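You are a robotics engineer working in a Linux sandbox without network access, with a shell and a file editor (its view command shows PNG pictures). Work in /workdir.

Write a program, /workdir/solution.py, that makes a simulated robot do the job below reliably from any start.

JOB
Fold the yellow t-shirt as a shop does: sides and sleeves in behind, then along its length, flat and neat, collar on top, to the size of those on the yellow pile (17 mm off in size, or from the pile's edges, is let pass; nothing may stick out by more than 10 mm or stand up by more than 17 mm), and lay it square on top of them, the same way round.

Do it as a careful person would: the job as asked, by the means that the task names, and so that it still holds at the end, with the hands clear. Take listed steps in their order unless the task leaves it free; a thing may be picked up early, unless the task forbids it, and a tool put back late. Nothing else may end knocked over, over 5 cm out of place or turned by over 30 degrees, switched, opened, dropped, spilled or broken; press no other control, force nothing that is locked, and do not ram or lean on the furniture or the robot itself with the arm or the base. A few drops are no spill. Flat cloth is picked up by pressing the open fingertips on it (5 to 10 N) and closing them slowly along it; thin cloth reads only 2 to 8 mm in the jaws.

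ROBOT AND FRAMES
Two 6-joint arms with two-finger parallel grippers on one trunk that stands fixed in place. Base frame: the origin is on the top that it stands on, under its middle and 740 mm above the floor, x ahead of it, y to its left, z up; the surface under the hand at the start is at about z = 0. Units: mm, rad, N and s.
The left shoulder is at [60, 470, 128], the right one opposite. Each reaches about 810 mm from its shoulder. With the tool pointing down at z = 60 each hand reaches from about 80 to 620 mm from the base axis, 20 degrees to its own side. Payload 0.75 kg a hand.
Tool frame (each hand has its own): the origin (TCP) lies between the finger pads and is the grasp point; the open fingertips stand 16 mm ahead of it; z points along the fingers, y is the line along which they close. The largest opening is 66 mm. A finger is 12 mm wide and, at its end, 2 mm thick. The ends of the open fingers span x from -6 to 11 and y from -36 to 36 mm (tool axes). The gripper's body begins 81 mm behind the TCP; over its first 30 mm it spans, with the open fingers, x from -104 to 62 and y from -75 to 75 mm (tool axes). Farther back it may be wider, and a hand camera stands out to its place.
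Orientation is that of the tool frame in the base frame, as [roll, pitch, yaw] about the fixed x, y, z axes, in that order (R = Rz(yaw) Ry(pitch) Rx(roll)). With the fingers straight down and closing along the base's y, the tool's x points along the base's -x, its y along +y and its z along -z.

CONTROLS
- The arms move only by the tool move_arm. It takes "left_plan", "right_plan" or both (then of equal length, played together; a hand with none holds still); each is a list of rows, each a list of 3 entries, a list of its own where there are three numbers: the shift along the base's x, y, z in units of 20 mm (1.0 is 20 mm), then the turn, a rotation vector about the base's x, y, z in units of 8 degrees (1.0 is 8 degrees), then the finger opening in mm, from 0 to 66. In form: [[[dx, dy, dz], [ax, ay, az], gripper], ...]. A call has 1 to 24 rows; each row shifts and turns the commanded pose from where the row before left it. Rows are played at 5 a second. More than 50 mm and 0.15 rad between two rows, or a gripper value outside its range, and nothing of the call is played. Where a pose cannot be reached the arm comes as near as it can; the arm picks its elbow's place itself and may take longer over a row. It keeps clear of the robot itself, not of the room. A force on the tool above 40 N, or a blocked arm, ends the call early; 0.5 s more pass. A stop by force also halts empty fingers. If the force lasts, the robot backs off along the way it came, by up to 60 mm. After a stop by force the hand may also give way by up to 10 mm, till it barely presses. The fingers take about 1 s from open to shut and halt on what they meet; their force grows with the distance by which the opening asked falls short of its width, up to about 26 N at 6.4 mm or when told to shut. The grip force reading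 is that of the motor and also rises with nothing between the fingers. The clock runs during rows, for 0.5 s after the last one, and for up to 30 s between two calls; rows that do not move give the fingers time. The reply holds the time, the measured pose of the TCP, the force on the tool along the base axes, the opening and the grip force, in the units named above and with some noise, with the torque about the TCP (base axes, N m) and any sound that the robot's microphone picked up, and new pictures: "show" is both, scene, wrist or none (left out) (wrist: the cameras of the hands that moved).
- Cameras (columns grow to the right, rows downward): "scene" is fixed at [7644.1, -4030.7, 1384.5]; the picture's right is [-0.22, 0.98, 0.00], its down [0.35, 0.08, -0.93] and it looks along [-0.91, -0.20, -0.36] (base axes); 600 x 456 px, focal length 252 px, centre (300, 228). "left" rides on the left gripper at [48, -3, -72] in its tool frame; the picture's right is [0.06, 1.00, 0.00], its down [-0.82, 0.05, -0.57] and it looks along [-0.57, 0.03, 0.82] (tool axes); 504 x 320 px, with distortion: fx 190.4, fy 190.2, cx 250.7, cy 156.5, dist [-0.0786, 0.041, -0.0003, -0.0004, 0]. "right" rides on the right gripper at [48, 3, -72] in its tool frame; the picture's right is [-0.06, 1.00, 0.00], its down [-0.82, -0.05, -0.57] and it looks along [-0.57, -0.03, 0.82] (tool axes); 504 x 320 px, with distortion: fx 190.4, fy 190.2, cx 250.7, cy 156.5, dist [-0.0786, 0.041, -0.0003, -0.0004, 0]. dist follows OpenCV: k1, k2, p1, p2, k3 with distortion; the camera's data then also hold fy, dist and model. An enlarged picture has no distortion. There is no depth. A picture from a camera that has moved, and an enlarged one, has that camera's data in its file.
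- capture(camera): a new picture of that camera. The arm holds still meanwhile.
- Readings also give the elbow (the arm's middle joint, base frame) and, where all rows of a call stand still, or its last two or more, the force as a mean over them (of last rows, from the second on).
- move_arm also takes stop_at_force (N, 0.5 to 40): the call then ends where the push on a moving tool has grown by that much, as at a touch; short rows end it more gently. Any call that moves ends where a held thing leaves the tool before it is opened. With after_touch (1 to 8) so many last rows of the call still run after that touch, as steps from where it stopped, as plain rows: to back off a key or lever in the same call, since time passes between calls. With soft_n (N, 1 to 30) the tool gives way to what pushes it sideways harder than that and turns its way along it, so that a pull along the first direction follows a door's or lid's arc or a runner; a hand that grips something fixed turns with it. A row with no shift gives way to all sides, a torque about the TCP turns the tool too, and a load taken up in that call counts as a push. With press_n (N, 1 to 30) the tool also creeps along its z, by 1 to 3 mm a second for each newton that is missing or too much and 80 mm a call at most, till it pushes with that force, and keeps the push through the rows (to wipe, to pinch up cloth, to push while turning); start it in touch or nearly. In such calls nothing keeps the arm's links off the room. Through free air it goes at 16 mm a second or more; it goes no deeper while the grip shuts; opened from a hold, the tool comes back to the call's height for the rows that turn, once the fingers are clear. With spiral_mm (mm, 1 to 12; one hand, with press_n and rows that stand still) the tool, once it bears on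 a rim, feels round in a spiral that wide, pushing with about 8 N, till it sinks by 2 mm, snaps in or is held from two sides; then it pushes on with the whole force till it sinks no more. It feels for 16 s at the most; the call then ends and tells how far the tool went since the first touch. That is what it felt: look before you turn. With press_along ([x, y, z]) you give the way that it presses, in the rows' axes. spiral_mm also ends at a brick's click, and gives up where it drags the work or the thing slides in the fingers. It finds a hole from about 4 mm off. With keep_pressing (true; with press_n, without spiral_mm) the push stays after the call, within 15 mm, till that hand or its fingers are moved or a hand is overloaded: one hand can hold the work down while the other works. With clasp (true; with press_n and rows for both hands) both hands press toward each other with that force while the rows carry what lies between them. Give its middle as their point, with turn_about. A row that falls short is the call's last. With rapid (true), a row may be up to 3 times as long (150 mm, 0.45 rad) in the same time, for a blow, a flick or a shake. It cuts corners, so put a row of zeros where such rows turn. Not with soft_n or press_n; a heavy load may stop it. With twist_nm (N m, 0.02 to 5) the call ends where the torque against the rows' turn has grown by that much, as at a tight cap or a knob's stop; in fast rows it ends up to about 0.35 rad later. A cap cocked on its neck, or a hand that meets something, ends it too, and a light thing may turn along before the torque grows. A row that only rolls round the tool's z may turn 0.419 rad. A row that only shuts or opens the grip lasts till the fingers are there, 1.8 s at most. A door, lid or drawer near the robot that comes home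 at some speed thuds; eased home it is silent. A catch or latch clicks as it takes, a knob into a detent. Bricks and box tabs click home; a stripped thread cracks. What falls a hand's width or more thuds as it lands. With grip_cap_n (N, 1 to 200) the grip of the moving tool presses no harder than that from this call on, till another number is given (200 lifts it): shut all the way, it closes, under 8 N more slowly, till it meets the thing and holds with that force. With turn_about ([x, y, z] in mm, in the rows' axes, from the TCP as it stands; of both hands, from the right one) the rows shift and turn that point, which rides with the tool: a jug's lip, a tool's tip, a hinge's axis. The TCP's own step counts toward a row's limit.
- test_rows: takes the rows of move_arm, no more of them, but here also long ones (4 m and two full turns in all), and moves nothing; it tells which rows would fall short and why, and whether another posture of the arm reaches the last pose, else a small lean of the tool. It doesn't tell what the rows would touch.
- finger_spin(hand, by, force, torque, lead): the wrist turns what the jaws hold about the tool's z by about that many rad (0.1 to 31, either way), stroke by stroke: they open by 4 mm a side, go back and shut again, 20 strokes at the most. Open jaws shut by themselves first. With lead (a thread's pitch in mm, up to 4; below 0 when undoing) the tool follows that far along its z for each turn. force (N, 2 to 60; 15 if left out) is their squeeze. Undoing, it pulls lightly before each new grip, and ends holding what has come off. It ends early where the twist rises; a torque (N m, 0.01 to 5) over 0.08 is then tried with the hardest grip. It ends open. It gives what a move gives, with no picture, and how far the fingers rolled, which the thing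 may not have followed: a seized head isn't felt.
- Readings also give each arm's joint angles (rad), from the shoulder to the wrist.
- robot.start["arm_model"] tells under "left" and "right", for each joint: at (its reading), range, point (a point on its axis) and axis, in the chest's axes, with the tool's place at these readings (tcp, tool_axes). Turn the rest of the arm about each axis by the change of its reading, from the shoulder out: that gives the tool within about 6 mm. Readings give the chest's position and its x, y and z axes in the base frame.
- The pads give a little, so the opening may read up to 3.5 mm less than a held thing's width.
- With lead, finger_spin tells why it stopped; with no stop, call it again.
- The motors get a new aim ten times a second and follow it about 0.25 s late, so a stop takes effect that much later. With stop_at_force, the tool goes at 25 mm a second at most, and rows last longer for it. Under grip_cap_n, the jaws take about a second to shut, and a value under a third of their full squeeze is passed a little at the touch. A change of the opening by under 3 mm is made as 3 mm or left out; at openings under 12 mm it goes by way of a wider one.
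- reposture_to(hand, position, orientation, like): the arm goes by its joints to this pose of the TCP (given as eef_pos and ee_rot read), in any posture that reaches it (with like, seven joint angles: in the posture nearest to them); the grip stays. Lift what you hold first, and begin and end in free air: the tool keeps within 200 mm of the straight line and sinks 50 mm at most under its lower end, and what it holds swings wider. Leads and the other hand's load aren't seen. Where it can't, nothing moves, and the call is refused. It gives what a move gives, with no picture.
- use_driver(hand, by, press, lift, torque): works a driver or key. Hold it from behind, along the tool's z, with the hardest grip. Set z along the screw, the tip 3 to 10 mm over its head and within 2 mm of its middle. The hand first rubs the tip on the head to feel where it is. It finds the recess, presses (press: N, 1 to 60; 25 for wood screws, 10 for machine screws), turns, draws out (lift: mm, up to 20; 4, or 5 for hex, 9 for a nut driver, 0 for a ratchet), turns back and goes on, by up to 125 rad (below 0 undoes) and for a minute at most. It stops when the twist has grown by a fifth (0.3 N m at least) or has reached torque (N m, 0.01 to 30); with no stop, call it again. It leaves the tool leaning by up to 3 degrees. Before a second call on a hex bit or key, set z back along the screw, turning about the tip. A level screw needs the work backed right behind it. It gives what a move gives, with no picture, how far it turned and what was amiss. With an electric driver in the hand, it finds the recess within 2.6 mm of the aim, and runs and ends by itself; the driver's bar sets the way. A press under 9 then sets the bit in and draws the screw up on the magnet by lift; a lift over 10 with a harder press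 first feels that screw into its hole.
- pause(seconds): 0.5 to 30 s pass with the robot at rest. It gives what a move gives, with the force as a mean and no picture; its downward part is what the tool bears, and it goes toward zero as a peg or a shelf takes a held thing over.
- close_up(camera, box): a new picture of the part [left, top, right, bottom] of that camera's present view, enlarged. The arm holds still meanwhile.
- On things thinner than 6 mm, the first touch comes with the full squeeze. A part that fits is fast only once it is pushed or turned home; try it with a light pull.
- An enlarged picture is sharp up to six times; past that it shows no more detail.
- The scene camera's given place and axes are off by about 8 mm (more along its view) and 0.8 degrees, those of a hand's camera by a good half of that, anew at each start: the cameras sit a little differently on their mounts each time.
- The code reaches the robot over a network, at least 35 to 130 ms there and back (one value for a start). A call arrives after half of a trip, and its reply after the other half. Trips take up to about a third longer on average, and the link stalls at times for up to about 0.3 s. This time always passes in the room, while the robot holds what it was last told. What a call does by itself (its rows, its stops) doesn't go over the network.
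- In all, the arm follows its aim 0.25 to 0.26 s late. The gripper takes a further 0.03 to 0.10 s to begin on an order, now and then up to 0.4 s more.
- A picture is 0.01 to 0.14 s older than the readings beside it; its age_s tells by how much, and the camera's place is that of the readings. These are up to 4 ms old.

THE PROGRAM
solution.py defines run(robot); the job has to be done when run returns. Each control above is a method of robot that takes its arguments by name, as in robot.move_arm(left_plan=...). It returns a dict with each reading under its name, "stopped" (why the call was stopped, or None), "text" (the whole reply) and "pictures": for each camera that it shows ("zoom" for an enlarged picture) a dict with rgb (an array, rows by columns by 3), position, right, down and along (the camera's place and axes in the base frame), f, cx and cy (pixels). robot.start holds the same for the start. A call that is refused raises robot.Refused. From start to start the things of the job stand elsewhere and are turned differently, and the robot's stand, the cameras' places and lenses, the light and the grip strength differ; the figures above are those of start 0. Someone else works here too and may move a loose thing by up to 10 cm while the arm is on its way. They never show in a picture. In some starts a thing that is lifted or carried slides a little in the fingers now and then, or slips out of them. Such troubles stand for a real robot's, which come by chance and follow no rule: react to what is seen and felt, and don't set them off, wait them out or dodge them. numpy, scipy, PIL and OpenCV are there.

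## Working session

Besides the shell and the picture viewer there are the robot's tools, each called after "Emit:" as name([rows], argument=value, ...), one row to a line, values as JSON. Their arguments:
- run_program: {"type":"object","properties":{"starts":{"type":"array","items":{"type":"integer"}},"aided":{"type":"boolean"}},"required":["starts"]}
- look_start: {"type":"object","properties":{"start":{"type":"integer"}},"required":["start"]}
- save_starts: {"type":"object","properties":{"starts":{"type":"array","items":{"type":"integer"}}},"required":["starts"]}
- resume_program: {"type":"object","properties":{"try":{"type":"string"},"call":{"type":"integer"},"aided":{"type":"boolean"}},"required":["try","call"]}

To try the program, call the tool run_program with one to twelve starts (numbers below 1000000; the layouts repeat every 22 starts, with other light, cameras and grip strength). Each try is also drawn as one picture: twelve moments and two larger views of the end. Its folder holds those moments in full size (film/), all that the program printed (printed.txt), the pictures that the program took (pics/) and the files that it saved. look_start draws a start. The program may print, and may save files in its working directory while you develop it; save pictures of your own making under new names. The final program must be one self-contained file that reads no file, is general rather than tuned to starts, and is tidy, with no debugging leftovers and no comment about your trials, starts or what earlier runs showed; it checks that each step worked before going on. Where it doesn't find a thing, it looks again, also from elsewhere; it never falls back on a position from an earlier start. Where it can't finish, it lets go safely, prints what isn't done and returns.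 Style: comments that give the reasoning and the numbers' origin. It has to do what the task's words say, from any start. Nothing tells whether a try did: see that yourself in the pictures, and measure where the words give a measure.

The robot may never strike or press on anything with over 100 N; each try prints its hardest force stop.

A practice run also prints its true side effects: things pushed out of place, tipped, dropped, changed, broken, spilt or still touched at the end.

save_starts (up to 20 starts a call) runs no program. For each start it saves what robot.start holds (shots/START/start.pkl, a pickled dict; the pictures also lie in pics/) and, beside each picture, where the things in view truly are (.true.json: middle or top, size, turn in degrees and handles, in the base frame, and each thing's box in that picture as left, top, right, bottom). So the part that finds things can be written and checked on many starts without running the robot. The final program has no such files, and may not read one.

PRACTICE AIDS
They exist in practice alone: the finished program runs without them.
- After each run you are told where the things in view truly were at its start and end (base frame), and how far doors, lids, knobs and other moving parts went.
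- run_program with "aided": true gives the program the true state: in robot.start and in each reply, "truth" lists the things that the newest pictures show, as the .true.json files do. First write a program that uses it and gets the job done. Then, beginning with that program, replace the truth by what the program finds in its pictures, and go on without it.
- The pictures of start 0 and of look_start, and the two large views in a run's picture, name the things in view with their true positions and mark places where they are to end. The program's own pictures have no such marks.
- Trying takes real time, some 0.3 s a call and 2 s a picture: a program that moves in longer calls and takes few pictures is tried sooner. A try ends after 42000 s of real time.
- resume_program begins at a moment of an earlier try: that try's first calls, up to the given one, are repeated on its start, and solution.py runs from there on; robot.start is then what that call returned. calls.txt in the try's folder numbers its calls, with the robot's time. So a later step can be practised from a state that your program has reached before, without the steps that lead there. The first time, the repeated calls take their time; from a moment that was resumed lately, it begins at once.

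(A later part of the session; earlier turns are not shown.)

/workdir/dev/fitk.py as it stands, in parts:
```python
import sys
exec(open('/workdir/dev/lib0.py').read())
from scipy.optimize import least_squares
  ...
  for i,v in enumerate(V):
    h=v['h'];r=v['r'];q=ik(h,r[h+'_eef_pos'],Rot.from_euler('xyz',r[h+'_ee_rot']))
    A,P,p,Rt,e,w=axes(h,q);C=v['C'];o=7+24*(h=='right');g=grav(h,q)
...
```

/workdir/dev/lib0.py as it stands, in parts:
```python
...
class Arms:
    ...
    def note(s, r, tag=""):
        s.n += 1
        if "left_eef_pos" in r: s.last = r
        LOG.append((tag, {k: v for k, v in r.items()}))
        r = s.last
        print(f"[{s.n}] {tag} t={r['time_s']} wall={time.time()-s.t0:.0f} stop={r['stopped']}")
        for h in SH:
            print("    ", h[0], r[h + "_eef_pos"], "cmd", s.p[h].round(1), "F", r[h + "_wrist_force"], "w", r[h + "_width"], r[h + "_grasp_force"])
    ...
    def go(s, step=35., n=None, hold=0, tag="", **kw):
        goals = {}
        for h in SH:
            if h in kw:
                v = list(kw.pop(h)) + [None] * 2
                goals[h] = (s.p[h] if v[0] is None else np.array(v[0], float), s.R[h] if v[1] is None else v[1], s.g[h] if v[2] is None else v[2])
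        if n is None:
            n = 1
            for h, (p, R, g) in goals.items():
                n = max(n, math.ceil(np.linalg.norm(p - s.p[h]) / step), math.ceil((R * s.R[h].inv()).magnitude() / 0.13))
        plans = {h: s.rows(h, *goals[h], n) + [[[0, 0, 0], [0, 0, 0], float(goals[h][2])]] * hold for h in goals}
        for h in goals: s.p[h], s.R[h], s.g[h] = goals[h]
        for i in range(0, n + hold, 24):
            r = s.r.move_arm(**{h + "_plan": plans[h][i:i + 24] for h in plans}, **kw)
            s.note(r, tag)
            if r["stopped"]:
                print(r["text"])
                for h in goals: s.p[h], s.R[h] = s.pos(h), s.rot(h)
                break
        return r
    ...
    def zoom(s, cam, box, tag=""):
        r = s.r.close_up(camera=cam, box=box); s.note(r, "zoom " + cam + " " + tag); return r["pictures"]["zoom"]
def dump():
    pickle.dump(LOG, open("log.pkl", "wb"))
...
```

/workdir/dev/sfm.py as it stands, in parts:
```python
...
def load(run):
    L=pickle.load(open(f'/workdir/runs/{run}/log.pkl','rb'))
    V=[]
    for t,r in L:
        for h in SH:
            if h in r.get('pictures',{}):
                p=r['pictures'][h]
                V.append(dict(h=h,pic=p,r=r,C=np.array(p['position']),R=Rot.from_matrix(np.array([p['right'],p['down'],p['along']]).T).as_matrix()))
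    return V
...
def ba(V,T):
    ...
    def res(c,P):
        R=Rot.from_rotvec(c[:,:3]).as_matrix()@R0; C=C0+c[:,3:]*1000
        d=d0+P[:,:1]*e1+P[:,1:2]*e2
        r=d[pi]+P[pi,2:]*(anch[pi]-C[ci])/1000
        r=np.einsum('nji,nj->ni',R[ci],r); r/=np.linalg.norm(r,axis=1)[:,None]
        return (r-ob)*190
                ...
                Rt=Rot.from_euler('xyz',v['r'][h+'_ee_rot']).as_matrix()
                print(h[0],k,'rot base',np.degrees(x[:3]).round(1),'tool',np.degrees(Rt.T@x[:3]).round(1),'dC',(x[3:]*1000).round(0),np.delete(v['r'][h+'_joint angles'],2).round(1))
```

```bash
cd /workdir/dev && cat > p1_core.py <<'EOF'
import math

import cv2
import numpy as np
from scipy import ndimage
from scipy.spatial.transform import Rotation

# ---------------------------------------------------------------------------
# Kinematics.  Lengths and joint ranges are those of robot.start["arm_model"]:
# an upper arm of 300 mm with a 60 mm crank, a forearm of 300 mm and 200 mm
# from the spherical wrist to the TCP.
# ---------------------------------------------------------------------------
HANDS = ("left", "right")
SHOULDER = {"left": np.array([60., 470., 128.]), "right": np.array([60., -470., 128.])}
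UPPER, CRANK, FORE, HAND = 300., 60., 300., 200.
# The joint ranges less a margin; the elbow is also kept from stretching out
# and the wrist from its straight, singular place.
Q_MIN = np.array([-2.98, -1.75, 0.50, -2.9, 0.22, -2.95])
Q_MAX = np.array([2.98, 1.16, 3.00, 2.9, 2.12, 2.95])
TIP = 16.        # the fingertips stand this far ahead of the TCP
OPEN = 66.
UP = np.array([0., 0., 1.])
rad = math.radians


class Trouble(Exception):
    """A step could not be done; the message tells which."""


def rot_y(a):
    c, s = math.cos(a), math.sin(a)
    return np.array([[c, 0, s], [0, 1, 0], [-s, 0, c]])


def rot_z(a):
    c, s = math.cos(a), math.sin(a)
    return np.array([[c, -s, 0], [s, c, 0], [0, 0, 1]])


def rot(vector):
    return cv2.Rodrigues(np.asarray(vector, float))[0]


def rot_vector(matrix):
    return Rotation.from_matrix(matrix).as_rotvec()


def unit(v):
    v = np.asarray(v, float)
    return v / (np.linalg.norm(v) + 1e-12)


def wrap(a):
    return (a + math.pi) % (2 * math.pi) - math.pi


def heading(v):
    return math.atan2(v[1], v[0])


def towards(a):
    return np.array([math.cos(a), math.sin(a)])


def at(xy, z):
    return np.array([xy[0], xy[1], z], float)


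def bearing(hand, p):
    """The direction from a hand's shoulder to a point."""
    return heading(np.asarray(p)[:2] - SHOULDER[hand][:2])


def tool(yaw, lean=0., lean_to=None):
    """Fingers down, closing across `yaw`, their tips swung by `lean` towards `lean_to`."""
    a = yaw if lean_to is None else lean_to
    return rot(lean * np.array([math.sin(a), -math.cos(a), 0.])) @ rot_z(yaw) @ np.diag([-1., 1., -1.])


def forward(hand, q):
    """TCP, tool axes, elbow and wrist at the six joint angles q."""
    r = rot_z(q[0]) @ rot_y(q[1])
    elbow = SHOULDER[hand] + r @ [CRANK, 0, UPPER]
    r = r @ rot_y(q[2])
    wrist = elbow + FORE * r[:, 2]
    r = r @ rot_z(q[3]) @ rot_y(q[4]) @ rot_z(q[5])
    return wrist + HAND * r[:, 2], r, elbow, wrist


def inverse(hand, p, r):
    """The elbow-up joint angles for a pose; out of reach, the elbow comes out straight."""
    w = np.asarray(p, float) - HAND * r[:, 2] - SHOULDER[hand]
    upper, crank = math.hypot(UPPER, CRANK), math.atan2(CRANK, UPPER)
    c = min(1., max(-1., (w @ w - upper ** 2 - FORE ** 2) / (2 * upper * FORE)))
    bend = math.acos(c)
    q0 = heading(w)
    q1 = math.atan2(math.hypot(w[0], w[1]), w[2]) - math.atan2(FORE * math.sin(bend), upper + FORE * c) - crank
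    m = (rot_z(q0) @ rot_y(q1 + bend + crank)).T @ r
    return np.array([q0, q1, bend + crank, math.atan2(m[1, 2], m[0, 2]),
                     math.acos(min(1., max(-1., m[2, 2]))), math.atan2(m[2, 1], -m[2, 0])])


def reachable(hand, p, r):
    q = inverse(hand, p, r)
    return bool(np.all(q > Q_MIN) and np.all(q < Q_MAX))


# ---------------------------------------------------------------------------
# The two arms.  Poses given to and got from this class are true ones: the
# joint offsets found by calibrate() are taken into account both ways.
# ---------------------------------------------------------------------------
class Arms:
    def __init__(self, robot):
        self.robot = robot
        self.reading = robot.start
        self.offset = {h: np.zeros(6) for h in HANDS}   # true minus read joint angles
        self.mount = {h: np.zeros(6) for h in HANDS}    # the camera's turn and shift on its mount
        self.aim = {h: self.read_pose(h) for h in HANDS}  # the commanded pose, as it is read
        self.grip = {h: OPEN for h in HANDS}

    def read_pose(self, hand):
        return (np.array(self.reading[hand + "_eef_pos"], float),
                Rotation.from_euler("xyz", self.reading[hand + "_ee_rot"]).as_matrix())

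    def read_joints(self, hand):
        """Joint angles from the tool's pose, which is read finer than they are."""
        q = inverse(hand, *self.read_pose(hand))
        if q[2] < Q_MIN[2] - 0.1:     # near the stretch the pose tells little about the elbow
            q = np.delete(self.reading[hand + "_joint angles"], 2)
            q = q * ([-1, 1, 1, -1, 1, -1] if hand == "left" else 1)
        return q

    def pose(self, hand):
        return forward(hand, self.read_joints(hand) + self.offset[hand])[:2]

    def aimed_joints(self, hand):
        return inverse(hand, *self.aim[hand]) + self.offset[hand]

    def aimed(self, hand):
        return forward(hand, self.aimed_joints(hand))[:2]

    def width(self, hand):
        return self.reading[hand + "_width"]

    def call(self, control, **arguments):
        reply = getattr(self.robot, control)(**arguments)
        if "left_eef_pos" in reply:
            self.reading = reply
        TRACE(self, control, arguments, reply)  # DEV
        return reply

    def play(self, paths, grips=None, **options):
        """Runs lists of true joint angles, one a row.  Returns False if the arms were stopped short."""
        count = max(len(p) for p in paths.values())
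        plans, aims = {}, {}
        for hand, path in paths.items():
            p0, r0 = self.aim[hand]
            opening = np.atleast_1d((grips or {}).get(hand, self.grip[hand]))
            plans[hand], aims[hand] = [], []
            for i in range(count):
                p, r = forward(hand, path[min(i, len(path) - 1)] - self.offset[hand])[:2]
                plans[hand].append([((p - p0) / 20).round(5).tolist(),
                                    (rot_vector(r @ r0.T) / rad(8)).round(5).tolist(),
                                    float(opening[min(i, len(opening) - 1)])])
                aims[hand].append((p, r))
                p0, r0 = p, r
        if any(np.linalg.norm(row[0]) > 2.45 or np.linalg.norm(row[1]) > 1.05
               for plan in plans.values() for row in plan):     # 50 mm and 0.15 rad: a plain row's limit
            options["rapid"] = True
        for first in range(0, count, 24):
            reply = self.call("move_arm", **{h + "_plan": plans[h][first:first + 24] for h in plans}, **options)
            last = min(first + 24, count) - 1
            short = bool(reply["stopped"]) or any("out of reach" in key for key in reply)
            for hand in plans:
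                self.grip[hand] = plans[hand][last][2]
                self.aim[hand] = self.read_pose(hand) if short else aims[hand][last]
            if short:
                return False
        return True

    def swing(self, goals, step=100., turn=0.33, rest=0, grips=None, **options):
        """Goes to true joint angles along a straight line in joint space."""
        starts = {h: self.aimed_joints(h) for h in goals}
        for count in range(1, 200):
            paths = {h: np.linspace(starts[h], goals[h], count + 1) for h in goals}
            poses = [[forward(h, q)[:2] for q in paths[h]] for h in goals]
            if all(np.linalg.norm(b[0] - a[0]) <= step and np.trace(b[1] @ a[1].T) >= 1 + 2 * math.cos(turn)
                   for one in poses for a, b in zip(one, one[1:])):
                break
        return self.play({h: list(p[1:]) + [p[-1]] * rest for h, p in paths.items()}, grips, **options)

    def through(self, ways, step=40., turn=0.13, rest=0, grips=None, **options):
        """Goes in straight lines through lists of poses; two hands keep in step."""
        here = {h: self.aimed(h) for h in ways}
        paths = {h: [] for h in ways}
        for k in range(len(next(iter(ways.values())))):
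            legs = {h: (ways[h][k][0] - here[h][0], rot_vector(ways[h][k][1] @ here[h][1].T)) for h in ways}
            count = max(1, *(math.ceil(max(np.linalg.norm(d) / step, np.linalg.norm(w) / turn) - 1e-6)
                             for d, w in legs.values()))
            for h, (d, w) in legs.items():
                paths[h] += [inverse(h, here[h][0] + d * t, rot(w * t) @ here[h][1])
                             for t in np.arange(1, count + 1) / count]
                here[h] = ways[h][k]
        return self.play({h: p + p[-1:] * rest for h, p in paths.items()}, grips, **options)

    def fingers(self, openings, rows=1, **options):
        """Changes the openings evenly over so many rows, with the arms at rest."""
        grips = {h: np.linspace(self.grip[h], g, rows + 1)[1:] for h, g in openings.items()}
        return self.play({h: [self.aimed_joints(h)] * rows for h in openings}, grips, **options)

    def view(self, hand, box=None):
        if box is None:
            return View(self, hand, self.call("capture", camera=hand)["pictures"][hand])
        return View(self, hand, self.call("close_up", camera=hand, box=[int(b) for b in box])["pictures"]["zoom"])


class View:
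    """A hand camera's picture, with the joint angles that it was taken at."""

    def __init__(self, arms, hand, picture):
        self.hand, self.rgb = hand, np.asarray(picture["rgb"])
        self.offset, self.mount = arms.offset[hand], arms.mount[hand]    # shared: calibrate() fills them in
        self.joints = arms.read_joints(hand)
        self.k = np.array([[picture["f"], 0, picture["cx"] - .5],
                           [0, picture.get("fy", picture["f"]), picture["cy"] - .5], [0, 0, 1]])
        self.dist = np.array(picture.get("dist", np.zeros(5)), float)
        p, r = arms.read_pose(hand)
        axes = Rotation.from_matrix(np.array([picture[a] for a in ("right", "down", "along")]).T).as_matrix()
        self.seat = r.T @ (np.array(picture["position"]) - p), r.T @ axes

    def camera(self, errors=None):
        """The camera's true place and axes."""
        offset, mount = (self.offset, self.mount) if errors is None else (errors[:6], errors[6:])
        p, r = forward(self.hand, self.joints + offset)[:2]
        return p + r @ (self.seat[0] + 1000 * mount[3:]), r @ rot(mount[:3]) @ self.seat[1]

    def rays(self, pixels):
        """Unit rays in the camera's axes."""
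        n = cv2.undistortPointsIter(np.asarray(pixels, float).reshape(-1, 1, 2), self.k, self.dist,
                                    None, None, (3, 20, 1e-6))[:, 0]
        n = np.c_[n, np.ones(len(n))]
        return n / np.linalg.norm(n, axis=1, keepdims=True)

    def project(self, points):
        """Pixels of points in the base frame; those behind the camera land outside the picture."""
        c, r = self.camera()
        v = (np.asarray(points, np.float32) - c.astype(np.float32)) @ r.astype(np.float32)
        n = v[..., :2] / np.maximum(v[..., 2:], 1e-3)
        r2 = np.minimum((n * n).sum(-1, keepdims=True), 9)
        n = n * (1 + self.dist[0] * r2 + self.dist[1] * r2 * r2)
        return np.clip(n * np.diag(self.k)[:2] + self.k[:2, 2], -99, 999).astype(np.float32)

    def free(self):
        """The pixels that the hand's own open fingers don't hide."""
        columns, rows = np.meshgrid(np.arange(0, self.rgb.shape[1], 4) + 1.5, np.arange(0, self.rgb.shape[0], 4) + 1.5)
        d = self.rays(np.c_[columns.ravel(), rows.ravel()]) @ (rot(self.mount[:3]) @ self.seat[1]).T
        eye = self.seat[0] + 1000 * self.mount[3:]
        # Each finger is a wedge: where a ray crosses the planes |y| = const of the finger,
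        # it must pass ahead of the tip or beside the finger's flank, which widens backwards.
        hidden = np.zeros(len(d), bool)
        for y in (28, 33, 38, 46, 56, 68):
            t = (np.sign(d[:, 1]) * y - eye[1]) / np.where(np.abs(d[:, 1]) < 1e-6, 1e-6, d[:, 1])
            x, z = eye[0] + t * d[:, 0], eye[2] + t * d[:, 2]
            back = TIP - z
            hidden |= (back > max(-8, 2.2 * (y - 42))) & (x < 14 + 0.16 * back)
        hidden = cv2.resize(hidden.reshape(rows.shape).astype(np.uint8), None, fx=4, fy=4, interpolation=cv2.INTER_NEAREST)
        return hidden[:self.rgb.shape[0], :self.rgb.shape[1]] == 0


# ---------------------------------------------------------------------------
# Calibration.  The readings come from the motors, and each joint truly stands
# up to a few degrees from its reading.  These offsets and the cameras' seats
# are found by a bundle adjustment over pictures of the room.
# ---------------------------------------------------------------------------
def find_tracks(views):
    """Lists of (view, unit ray) for room features that several views show."""
    sift = cv2.SIFT_create(nfeatures=900, contrastThreshold=0.012)
    rays, codes = [], []
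    for view in views:
        grey = cv2.resize(cv2.cvtColor(view.rgb, cv2.COLOR_RGB2GRAY), None, fx=2, fy=2, interpolation=cv2.INTER_CUBIC)
        points, code = sift.detectAndCompute(grey, cv2.resize(view.free().astype(np.uint8), None, fx=2, fy=2))
        if len(points) < 2:
            points, code = [cv2.KeyPoint(0, 0, 1)] * 2, np.ones((2, 128), np.float32)
        # Back to the small picture's pixels; SIFT's own doubling adds a quarter of a large one.
        rays.append(view.rays(np.array([p.pt for p in points]) / 2 - 0.375))
        codes.append(np.sqrt(code / (code.sum(1, keepdims=True) + 1e-6)))
    cameras = [view.camera() for view in views]
    parent = {}

    def root(key):
        while parent.setdefault(key, key) != key:
            key = parent[key]
        return key

    for i, (ci, ri) in enumerate(cameras):
        for j, (cj, rj) in enumerate(cameras[:i]):
            # The uncalibrated poses are good to some 8 degrees, which already rules out most pairings.
            gap = np.abs((rays[i] @ ri.T) @ np.cross(unit(ci - cj), rays[j] @ rj.T).T)
            cost = np.where(gap < 0.15, 2 - 2 * codes[i] @ codes[j].T, 2)
            best = cost.argmin(1)
            two = np.partition(cost, 1, axis=1)
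            a = np.flatnonzero((two[:, 0] < 0.6 * two[:, 1]) & (two[:, 0] < 0.3))
            if len(a) < 12:
                continue
            b = best[a]
            _, good = cv2.findEssentialMat(rays[i][a, :2] / rays[i][a, 2:], rays[j][b, :2] / rays[j][b, 2:],
                                           np.eye(3), cv2.RANSAC, 0.99, 0.004)
            if good is not None and good.sum() >= 10:
                for x, y in zip(a[good[:, 0] > 0], b[good[:, 0] > 0]):
                    parent[root((i, x))] = root((j, y))
    groups = {}
    for key in list(parent):
        groups.setdefault(root(key), []).append(key)
    return [[(i, rays[i][x]) for i, x in group] for group in groups.values()
            if len({i for i, _ in group}) == len(group) >= 3]


def calibrate(arms, views):
    """Sets the arms' offsets.  Returns how many sightings agree with them, for each hand."""
    tracks = find_tracks(views)
    if len(tracks) < 30:
        return dict.fromkeys(HANDS, 0)
    seen_by = np.array([i for t in tracks for i, _ in t])
    seen = np.array([ray for t in tracks for _, ray in t])
    point = np.repeat(np.arange(len(tracks)), [len(t) for t in tracks])
    side = np.array([HANDS.index(v.hand) for v in views])[seen_by]
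    # A point is a direction from its first view and an inverse distance, so far walls do no harm.
    first = [views[t[0][0]].camera() for t in tracks]
    anchor = np.array([c for c, _ in first])
    ahead = np.array([r @ t[0][1] for (_, r), t in zip(first, tracks)])
    across = np.cross(ahead, [.3, .2, .9])
    across /= np.linalg.norm(across, axis=1, keepdims=True)
    third = np.cross(ahead, across)

    def place(errors):
        cameras = [v.camera(errors[HANDS.index(v.hand)]) for v in views]
        return np.array([c for c, _ in cameras])[seen_by], np.array([r for _, r in cameras])[seen_by]

    def misses(cameras, points):
        d = (ahead + points[:, :1] * across + points[:, 1:2] * third)[point]
        d = np.einsum("nji,nj->ni", cameras[1], d + points[point, 2:] * (anchor[point] - cameras[0]) / 1000)
        return (d / np.linalg.norm(d, axis=1, keepdims=True) - seen) * views[0].k[0, 0]

    # Expected sizes (rad, m): joints near the hand are off the most; the mount by 0.5 degrees and 4 mm.
    spread = np.r_[np.radians([1.2, .4, .4, 2.5, 2.5, 2.5]), [rad(.4)] * 3, [.004] * 3]
    prior = np.tile((0.5 / spread) ** 2, 2)
    errors, points = np.zeros((2, 12)), np.tile([0, 0, .7], (len(tracks), 1))
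    for sweep in range(26):
        cameras = place(errors)
        miss = misses(cameras, points)
        size = np.linalg.norm(miss, axis=1)
        weight = 1 / (1 + (size / max(.4, 20 * .75 ** sweep)) ** 2)
        by_arm = np.zeros((len(miss), 3, 24))
        for k, e in enumerate(np.eye(12) * 1e-6):
            by_arm[np.arange(len(miss)), :, 12 * side + k] = (misses(place(errors + e), points) - miss) / 1e-6
        by_point = np.stack([(misses(cameras, points + e) - miss) / 1e-6 for e in np.eye(3) * 1e-6], 2)
        weighed = (by_point * weight[:, None, None]).transpose(0, 2, 1)
        starts = np.flatnonzero(np.diff(point, prepend=-1))
        own = np.linalg.inv(np.add.reduceat(weighed @ by_point, starts) + .3 * np.eye(3))
        mixed = np.add.reduceat(weighed @ by_arm, starts)
        pull = np.add.reduceat(weighed @ miss[:, :, None], starts)
        flat = by_arm.reshape(-1, 24)
        flat_weighed = flat * np.repeat(weight, 3)[:, None]
        normal = flat_weighed.T @ flat - mixed.reshape(-1, 24).T @ (own @ mixed).reshape(-1, 24) + np.diag(prior)
        slope = flat_weighed.T @ miss.ravel() - mixed.reshape(-1, 24).T @ (own @ pull).ravel() + prior * errors.ravel()
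        change = -np.linalg.solve(normal, slope) * (sweep > 1)
        errors += change.reshape(2, 12)
        points -= (own @ (pull + mixed @ change[:, None]))[:, :, 0]
        points[:, 2] = np.clip(points[:, 2], .02, 15)
    for k, hand in enumerate(HANDS):
        arms.offset[hand][:], arms.mount[hand][:] = errors[k, :6], errors[k, 6:]
    NOTE("cal", np.degrees(errors[:, :9]).round(2), (errors[:, 9:] * 1000).round(1), "sd", np.degrees(.3 * np.sqrt(np.diag(np.linalg.inv(normal)))).reshape(2, 12)[:, :6].round(2), "n", len(size), np.median(size))  # DEV
    return {hand: int(((size < 1) & (side == k)).sum()) for k, hand in enumerate(HANDS)}
EOF
cat > p0_dev.py <<'EOF'
import pickle, time
_LOG = []; _T0 = time.time(); _OUT = []
def NOTE(*a):
    import numpy as np
    with np.printoptions(suppress=True, linewidth=200, precision=2):
        _OUT.append(" ".join(str(x) for x in a))
def TRACE(arms, control, arguments, reply):
    import numpy as np
    r = arms.reading
    _LOG.append((control, {k: v for k, v in arguments.items()}, {k: v for k, v in reply.items() if k != "pictures"}))
    if control in ("capture", "close_up"): return
    s = f"#{len(_LOG)} t={r['time_s']} wall={time.time()-_T0:.0f} " + ",".join(k for k in arguments if "plan" not in k)
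    for h in ("left", "right"):
        if h + "_plan" in arguments:
            s += f" |{h[0]} n={len(arguments[h+'_plan'])} {arms.pose(h)[0].round(1)} w={r[h+'_width']} F={r[h+'_wrist_force']}"
    if reply.get("stopped"): s += " STOPPED " + str(reply["stopped"])
    s += "".join(" SHORT " + str(v) for k, v in reply.items() if "out of reach" in k)
    NOTE(s)
_KEEP = {}
def KEEP(name, x): _KEEP[name] = x
def SHOW(name, rgb):
    import cv2, numpy as np
    cv2.imwrite(f"v_{name}.jpg", np.ascontiguousarray(np.clip(rgb, 0, 255).astype(np.uint8)[..., ::-1]), [1, 93])
def PACK(x):
    if isinstance(x, (list, tuple)): return [PACK(y) for y in x]
    if isinstance(x, dict): return {k: PACK(v) for k, v in x.items()}
    if type(x).__name__ == "View": return {"__view__": dict(x.__dict__)}
    return x
def DUMP():
    open("log.txt", "w").write("\n".join(_OUT) + "\n")
    pickle.dump((_LOG, PACK(_KEEP)), open("log.pkl", "wb"))
def TRUTH(arms, name="yellow t-shirt"):
    for c, a, r in _LOG[::-1]:
        t = [x for x in r.get("truth") or [] if x["name"] == name]
        if t: return max(t, key=lambda x: x["centre"][2])
EOF
cat > off.py <<'EOF'
# offline helpers
import sys, os, glob, json
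for f in ['p0_dev.py']+sorted(glob.glob('/workdir/dev/p[1-8]_*.py')):
    exec(compile(open(os.path.join('/workdir/dev',f)).read(),f,'exec'))
np.set_printoptions(suppress=True,linewidth=200,precision=2)
class FakeRobot:
    def __init__(s,start): s.start=start
def UNPACK(x):
    if isinstance(x,list): return [UNPACK(y) for y in x]
    if isinstance(x,dict):
        if '__view__' in x:
            v=View.__new__(View); v.__dict__.update(x['__view__']); return v
        return {k:UNPACK(v) for k,v in x.items()}
    return x
def load(run):
    L,K=pickle.load(open(f'/workdir/runs/{run}/log.pkl','rb')); return L,UNPACK(K)
def save(path,img): cv2.imwrite(path,np.ascontiguousarray(np.clip(img,0,255).astype(np.uint8)[...,::-1]))
def tile(ims,cols,labels=None):
    ims=[np.clip(i if i.ndim==3 else np.dstack([i]*3),0,255).astype(np.uint8) for i in ims]
    h=max(i.shape[0] for i in ims);w=max(i.shape[1] for i in ims)
    W=np.zeros((h*((len(ims)+cols-1)//cols),w*cols,3),np.uint8)
    for k,i in enumerate(ims):
        y,x=(k//cols)*h,(k%cols)*w; W[y:y+i.shape[0],x:x+i.shape[1]]=i
        if labels: cv2.putText(W,str(labels[k]),(x+3,y+14),0,.5,(255,0,255),1,cv2.LINE_AA)
    return W
EOF
cat > t1.py <<'EOF'
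from off import *
import off
ims=[]
for s in (13,0,17,21):
    L=pickle.load(open(f'/workdir/runs/007_start{s}/log.pkl','rb'))
    A=Arms(FakeRobot(L[0][1])); V=[]
    for t,r in L[:23]:
        A.reading=r
        for h in HANDS: V.append(View(A,h,r['pictures'][h]))
    for sub in (V,V[:20],V[20:40]):
        for h in HANDS: A.offset[h][:]=0;A.mount[h][:]=0
        t=time.process_time(); n=calibrate(A,sub); print(s,n,round(time.process_time()-t,1),off._OUT[-1].replace('\n',''))
    for v in V[4:6]:
        im=v.rgb.copy(); im[~v.free(),0]+=80; ims.append(im)
save('/tmp/a.png',tile(ims,4))
EOF
OMP_NUM_THREADS=1 python3 t1.py
```

```text
13 {'left': 541, 'right': 626} 14.3 cal [[ 2.14  0.31 -0.   -0.25 -1.22  1.88 -0.02 -0.54  0.07] [-3.59 -0.33  0.03  3.06  0.91  1.2   0.11  0.08  0.01]] [[-1.4 -2.   3.4] [ 0.7  2.8 -0.2]] sd [[0.12 0.06 0.05 0.01 0.03 0.24] [0.16 0.05 0.04 0.01 0.03 0.24]] n 1531 0.2629076370645782
13 {'left': 148, 'right': 234} 5.0 cal [[ 2.15  0.44 -0.08 -0.29 -1.39  1.93  0.15 -0.31  0.05] [-1.77 -0.36 -0.13  3.12  1.1   1.31  0.06 -0.07  0.02]] [[-2.8 -0.4  3.7] [ 1.6  2.3  0.5]] sd [[0.1  0.13 0.12 0.03 0.11 0.25] [0.11 0.1  0.07 0.05 0.07 0.24]] n 479 0.21888879432020922
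13 {'left': 133, 'right': 144} 4.7 cal [[-3.54  0.11 -0.02 -0.28 -1.15  2.06  0.02 -0.54  0.07] [-0.6  -0.37  0.13  3.02  0.86  1.04  0.1   0.1   0.  ]] [[-1.1 -1.8  1.1] [ 0.5  2.9  1. ]] sd [[0.19 0.11 0.09 0.03 0.06 0.26] [0.7  0.09 0.07 0.02 0.05 0.26]] n 342 0.1761141987533155
0 {'left': 507, 'right': 657} 12.4 cal [[ 0.69  0.27  0.38 -0.   -0.98 -3.48 -0.21  0.32 -0.1 ] [-1.14 -0.02  0.12  0.83 -1.52  0.01 -0.65  0.16  0.02]] [[ 5.3  0.6  0.6] [ 1.9 -1.8 -2.1]] sd [[0.04 0.06 0.05 0.01 0.04 0.24] [0.08 0.05 0.04 0.01 0.02 0.24]] n 1643 0.31672721916981067
0 {'left': 125, 'right': 220} 4.0 cal [[ 0.54  0.23  0.32  0.1  -0.97 -3.53 -0.29  0.34 -0.1 ] [-1.05  0.13 -0.    0.73 -1.58 -0.03 -0.72  0.22  0.01]] [[ 5.5  0.7 -1.9] [ 1.4 -1.7 -2. ]] sd [[0.09 0.13 0.13 0.05 0.11 0.25] [0.12 0.09 0.07 0.04 0.07 0.24]] n 460 0.2052600124716954
0 {'left': 124, 'right': 171} 3.8 cal [[-0.11  0.34  0.32 -0.01 -0.97 -3.33 -0.17  0.27 -0.1 ] [ 0.69 -0.08  0.2   0.78 -1.54  0.1  -0.63  0.09  0.02]] [[ 5.5  1.   0.5] [ 2.9 -2.  -2.9]] sd [[0.21 0.14 0.09 0.03 0.08 0.26] [0.41 0.11 0.09 0.03 0.05 0.27]] n 385 0.21867565301338487
17 {'left': 1438, 'right': 820} 18.4 cal [[-0.82 -0.22 -0.05  1.14 -0.4  -0.63 -0.09 -0.41 -0.03] [-0.26 -0.19  0.3  -0.62 -0.69 -2.08 -0.35  0.11 -0.07]] [[-0.5  1.4 -0. ] [-1.   1.5  4.2]] sd [[0.05 0.07 0.06 0.01 0.02 0.24] [0.05 0.07 0.07 0.01 0.02 0.24]] n 2858 0.26401669567392294
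17 {'left': 638, 'right': 301} 4.9 cal [[-0.7  -0.15 -0.14  1.11 -0.29 -0.67 -0.04 -0.45 -0.03] [-0.14 -0.1   0.21 -0.6  -0.68 -2.05 -0.4   0.14 -0.07]] [[-0.8  2.3  2.8] [-1.5  1.7  5.9]] sd [[0.1  0.11 0.1  0.01 0.05 0.24] [0.09 0.12 0.11 0.03 0.06 0.24]] n 1112 0.23610300526511477
17 {'left': 645, 'right': 420} 5.5 cal [[-0.8  -0.04 -0.15  1.17 -0.43 -0.65 -0.13 -0.4  -0.02] [-0.14 -0.04  0.1  -0.62 -0.65 -2.   -0.34  0.19 -0.07]] [[-0.7  0.3 -2.1] [-3.   1.6  3.3]] sd [[0.12 0.11 0.11 0.02 0.03 0.24] [0.13 0.11 0.12 0.02 0.04 0.25]] n 1281 0.2147095080163875
21 {'left': 366, 'right': 569} 13.1 cal [[-0.3   0.45  0.12  2.72 -1.82  2.42  0.32  0.09  0.01] [-0.66 -0.15  0.29  0.35 -0.89  0.91 -0.8   0.35  0.  ]] [[ 0.9  5.8  2.3] [-4.4  2.3  9.3]] sd [[0.08 0.09 0.08 0.02 0.04 0.24] [0.09 0.05 0.05 0.02 0.03 0.24]] n 1316 0.2796447828609612
21 {'left': 124, 'right': 227} 4.7 cal [[-0.47  0.42  0.32  2.71 -1.85  2.37  0.2  -0.04  0.04] [-0.78 -0.08  0.24  0.36 -0.75  0.75 -0.67  0.34 -0.01]] [[-1.8  2.8  4.6] [-4.3  3.   8.9]] sd [[0.1  0.14 0.13 0.04 0.12 0.25] [0.11 0.09 0.07 0.04 0.07 0.25]] n 453 0.20836814761429293
21 {'left': 100, 'right': 100} 4.1 cal [[ 1.22  0.17  0.23  2.73 -1.58  2.05  0.06  0.11  0.02] [ 0.63 -0.04  0.1   0.39 -0.76  1.31 -0.81  0.17  0.01]] [[ 1.2  4.1  0.9] [-1.5  2.8  0.9]] sd [[0.27 0.15 0.14 0.04 0.11 0.31] [0.28 0.14 0.14 0.04 0.07 0.3 ]] n 295 0.2618373011001656
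```

View /tmp/a.png

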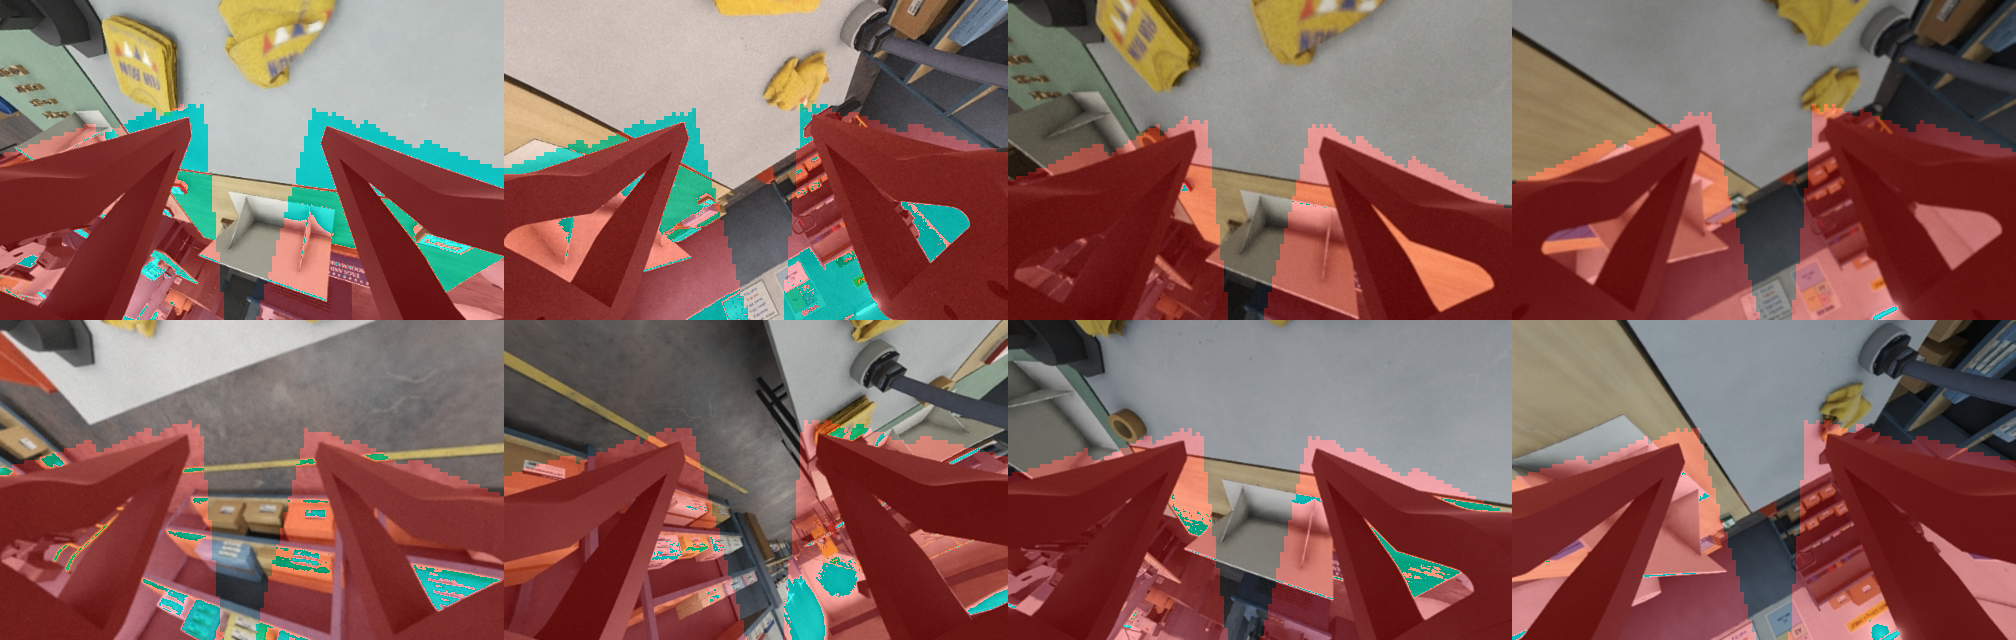

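```bash
cd /workdir/dev && sed -i 's/nfeatures=900, contrastThreshold=0.012/nfeatures=1500, contrastThreshold=0.01/' p1_core.py && cat >> p1_core.py <<'EOF'


# The survey, for the left hand (the right one's is its mirror image): TCP, heading and lean of the
# fingers, and the turn about them, in degrees.  In the first five the hand is near the middle, so both
# cameras get to see the same things from the same place, which ties the two waists together.
SURVEY = [((330, 60, 330), 0, 50, 0), ((340, 10, 300), -25, 35, 20), ((360, 40, 260), 25, 35, -15),
          ((350, 30, 300), 0, 12, 0), ((400, 60, 360), 0, 70, 0), ((370, 200, 340), -10, 55, 35),
          ((360, 340, 330), -20, 62, -30), ((300, 380, 400), -50, 45, 0), ((230, 330, 260), -70, 48, -35),
          ((250, 320, 230), -45, 25, 45), ((340, 330, 230), -5, 45, 0), ((350, 190, 300), -30, 45, -25)]


def survey(arms):
    """Takes both hands through the survey, half a round apart, and calibrates from their pictures."""
    views = []
    for k in range(len(SURVEY)):
        goals = {}
        for hand, sign, shift in (("left", 1, 6), ("right", -1, 11)):
            p, yaw, lean, spin = SURVEY[(k + shift) % len(SURVEY)]
            goals[hand] = inverse(hand, np.multiply(p, [1, sign, 1]),
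                                  tool(sign * rad(yaw), rad(lean)) @ rot_z(sign * rad(spin)))
        arms.swing(goals, rest=2)
        views += [arms.view(hand) for hand in HANDS]
    KEEP("survey", views)  # DEV
    return calibrate(arms, views)
EOF
cat > p2_see.py <<'EOF'


# ---------------------------------------------------------------------------
# Seeing the table.  Hand pictures are laid onto a level plane, which gives a
# plan view in millimetres.
# ---------------------------------------------------------------------------
class Plan:
    """A grid over part of the table: rows run along x, columns along y."""

    def __init__(self, centre, half, cell):
        self.cell = cell
        self.origin = np.asarray(centre[:2], float) - half
        self.shape = tuple((2 * np.broadcast_to(half, 2) / cell).astype(int) + 1)
        self.xy = self.origin + cell * np.stack(np.mgrid[:self.shape[0], :self.shape[1]], -1)

    def lay(self, view, z):
        """A view's colours on the plane at height z, and how well each cell is seen."""
        points = np.dstack([self.xy, np.broadcast_to(z, self.shape)])
        pixels = view.project(points)
        if not hasattr(view, "room"):
            free = cv2.copyMakeBorder(view.free().astype(np.uint8), 1, 1, 1, 1, cv2.BORDER_CONSTANT)
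            view.room = np.minimum(cv2.distanceTransform(free, cv2.DIST_L2, 3)[1:-1, 1:-1] / 12, 1)
        colour = cv2.remap(view.rgb, pixels, None, cv2.INTER_CUBIC).astype(np.float32) * view.gain
        ray = view.camera()[0] - points
        far = np.linalg.norm(ray, axis=2)
        sharp = np.minimum(view.k[0, 0] / far * self.cell, 1)
        return colour, cv2.remap(view.room, pixels, None, cv2.INTER_LINEAR) * (ray[..., 2] / far) ** 2 * sharp

    def mosaic(self, views, z):
        total, weight = np.zeros(self.shape + (3,)), np.zeros(self.shape)
        for view in views:
            colour, w = self.lay(view, z)
            w = w.astype(float) ** 8      # nearly a choice of the best view, but without seams
            total += colour * w[..., None]
            weight += w
        return (total / np.maximum(weight, 1e-30)[..., None]).astype(np.float32), weight > 1e-14


def balance(view):
    """The gains that make the grey table top read 200 in each colour."""
    spots = np.stack(np.mgrid[-300:501:12, -420:421:12, 0:1], -1).reshape(-1, 3)
    u, v = view.project(spots).round().astype(int).T
    inside = (u >= 0) & (u < view.rgb.shape[1]) & (v >= 0) & (v < view.rgb.shape[0])
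    u, v = u[inside], v[inside]
    colours = view.rgb[v, u][view.free()[v, u]].astype(float)
    colours = colours[colours.min(1) > 0.68 * colours.max(1)]
    if len(colours) < 20:
        return np.full(3, 200 / np.percentile(view.rgb, 90), np.float32)
    bright = colours.sum(1)
    return (200 / np.median(colours[bright > 0.8 * np.percentile(bright, 85)], axis=0)).astype(np.float32)


def yellow(colour):
    """Shirt cloth: far less blue than the wooden table or the brown tape, and nearly as green as red."""
    r, g, b = np.moveaxis(colour + 1e-3, -1, 0)
    return (b < 0.42 * r) & (g > 0.66 * r) & (g < 1.05 * r) & (r > 25)


def look_pose(hand, target, height, back):
    """Joint angles that show the target in the free part of the picture, from `back` mm short of it."""
    a = bearing(hand, target)
    for short in np.arange(back, 700, 20.):
        eye = at(np.asarray(target[:2]) - short * towards(a), height)
        # The free part lies about 11 degrees beyond the fingers' direction, and the camera rides 48 mm
        # beside and 72 mm behind the TCP.
        r = tool(a, math.atan2(short, height) - rad(11))
        p = eye - r @ [48, 0, -72]
        if reachable(hand, p, r):
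            return inverse(hand, p, r)


def shoot(arms, hand, zoom=2):
    """A picture, and enlarged ones of those parts of its free half that show cloth."""
    view = arms.view(hand)
    view.gain = balance(view)
    views = [view]
    cloth = yellow(view.rgb * view.gain) & view.free()
    cloth[170:] = False
    cloth = cv2.morphologyEx(cloth.astype(np.uint8), cv2.MORPH_OPEN, np.ones((3, 3), np.uint8)) > 0
    height, width = np.array(cloth.shape) // max(zoom, 1)
    while zoom > 1 and cloth.sum() > 150 and len(views) < 7:
        rows, columns = np.nonzero(cloth)
        left = int(np.clip(columns.min() - 12, 0, cloth.shape[1] - width))
        top = int(np.clip(rows[columns < left + width].min() - 12, 0, cloth.shape[0] - height))
        views.append(arms.view(hand, (left, top, left + width, top + height)))
        views[-1].gain = view.gain
        cloth[top:top + height - 12, left:left + width - (12 if left + width < cloth.shape[1] else 0)] = False
    return views
EOF
cat > build.sh <<'EOF'
#!/bin/bash
cd /workdir/dev; cat p0_dev.py p[1-8]_*.py "$@" > ../solution.py; python3 -m py_compile ../solution.py; rm -rf ../__pycache__
EOF
chmod +x build.sh
cat > e3.py <<'EOF'
def run(robot):
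    A = Arms(robot)
    try:
        NOTE(survey(A))
        V = []
        for tl, tr in (((200, 230), (200, -230)), ((200, 0), (200, -330)), ((200, 330), (200, 0))):
            A.swing({"left": look_pose("left", tl, 480, 0), "right": look_pose("right", tr, 480, 0)}, rest=2)
            for h in HANDS: V += shoot(A, h)
        KEEP("scan", V)
        c = np.array(TRUTH(A)["centre"]); h = "left" if c[1] > 0 else "right"; o = HANDS[h == "left"]
        A.swing({o: look_pose(o, SHOULDER[o][:2] * .6 + [200, 0], 400, 0)})
        W = []
        for d in ((0, 0, 330, 0), (110, 0, 200, 0), (-60, 90, 200, 0), (0, -110, 200, 0), (130, -120, 170, 0)):
            eye = at(c[:2] + d[:2], d[2]); v = c - eye
            a = heading(v) if d[2] < 300 else bearing(h, c)
            r = tool(a, math.atan2(math.hypot(*v[:2]), -v[2]) - rad(11)); p = eye - r @ [48, 0, -72]
            if not reachable(h, p, r): NOTE("no", d, inverse(h, p, r)); continue
            A.swing({h: inverse(h, p, r)}, rest=2); W.append(shoot(A, h))
        KEEP("heap", W)
    finally:
        DUMP()
EOF
./build.sh e3.py; python3 - <<'EOF'
from off import *
for p,yaw,lean,spin in SURVEY:
    r=tool(rad(yaw),rad(lean))@rot_z(rad(spin)); q=inverse('left',p,r); print(reachable('left',p,r),q,forward('left',q)[3])
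print([look_pose('left',t,480,0) for t in ((200,230),(200,0),(200,330))])
EOF
```

```text
True [-1.29  0.25  1.14  0.83  1.48 -1.25] [176.79  60.   458.56]
True [-1.17  0.34  0.98  0.4   1.35 -0.38] [236.03  58.48 463.83]
True [-1.18  0.67  0.57  0.64  1.87 -1.67] [256.03  -8.48 423.83]
False [-1.06  0.74  0.2   0.21  2.09 -0.94] [300.89  43.33 484.49]
True [-1.22  0.27  1.21  1.17  1.27 -1.35] [212.06  60.   428.4 ]
True [-1.02 -0.25  1.75  0.79  1.04 -0.43] [208.66 228.45 454.72]
True [-0.48 -0.7   2.18  0.21  0.6  -0.76] [194.06 400.4  423.89]
True [ 0.12 -0.6   1.71 -0.64  1.54  0.85] [209.1  488.34 541.42]
True [-0.   -0.83  2.34 -0.8   1.36  0.67] [179.17 469.67 393.83]
True [-0.61 -0.68  2.21 -0.08  1.18  0.98] [190.23 379.77 411.26]
True [-0.74 -0.56  2.27  0.61  0.86 -0.93] [199.12 342.33 371.42]
True [-0.9  -0.3   1.84  0.34  0.88 -0.93] [227.53 260.71 441.42]
[None, array([-1.28,  0.07,  0.8 ,  0.  ,  2.06,  0.  ]), None]
```

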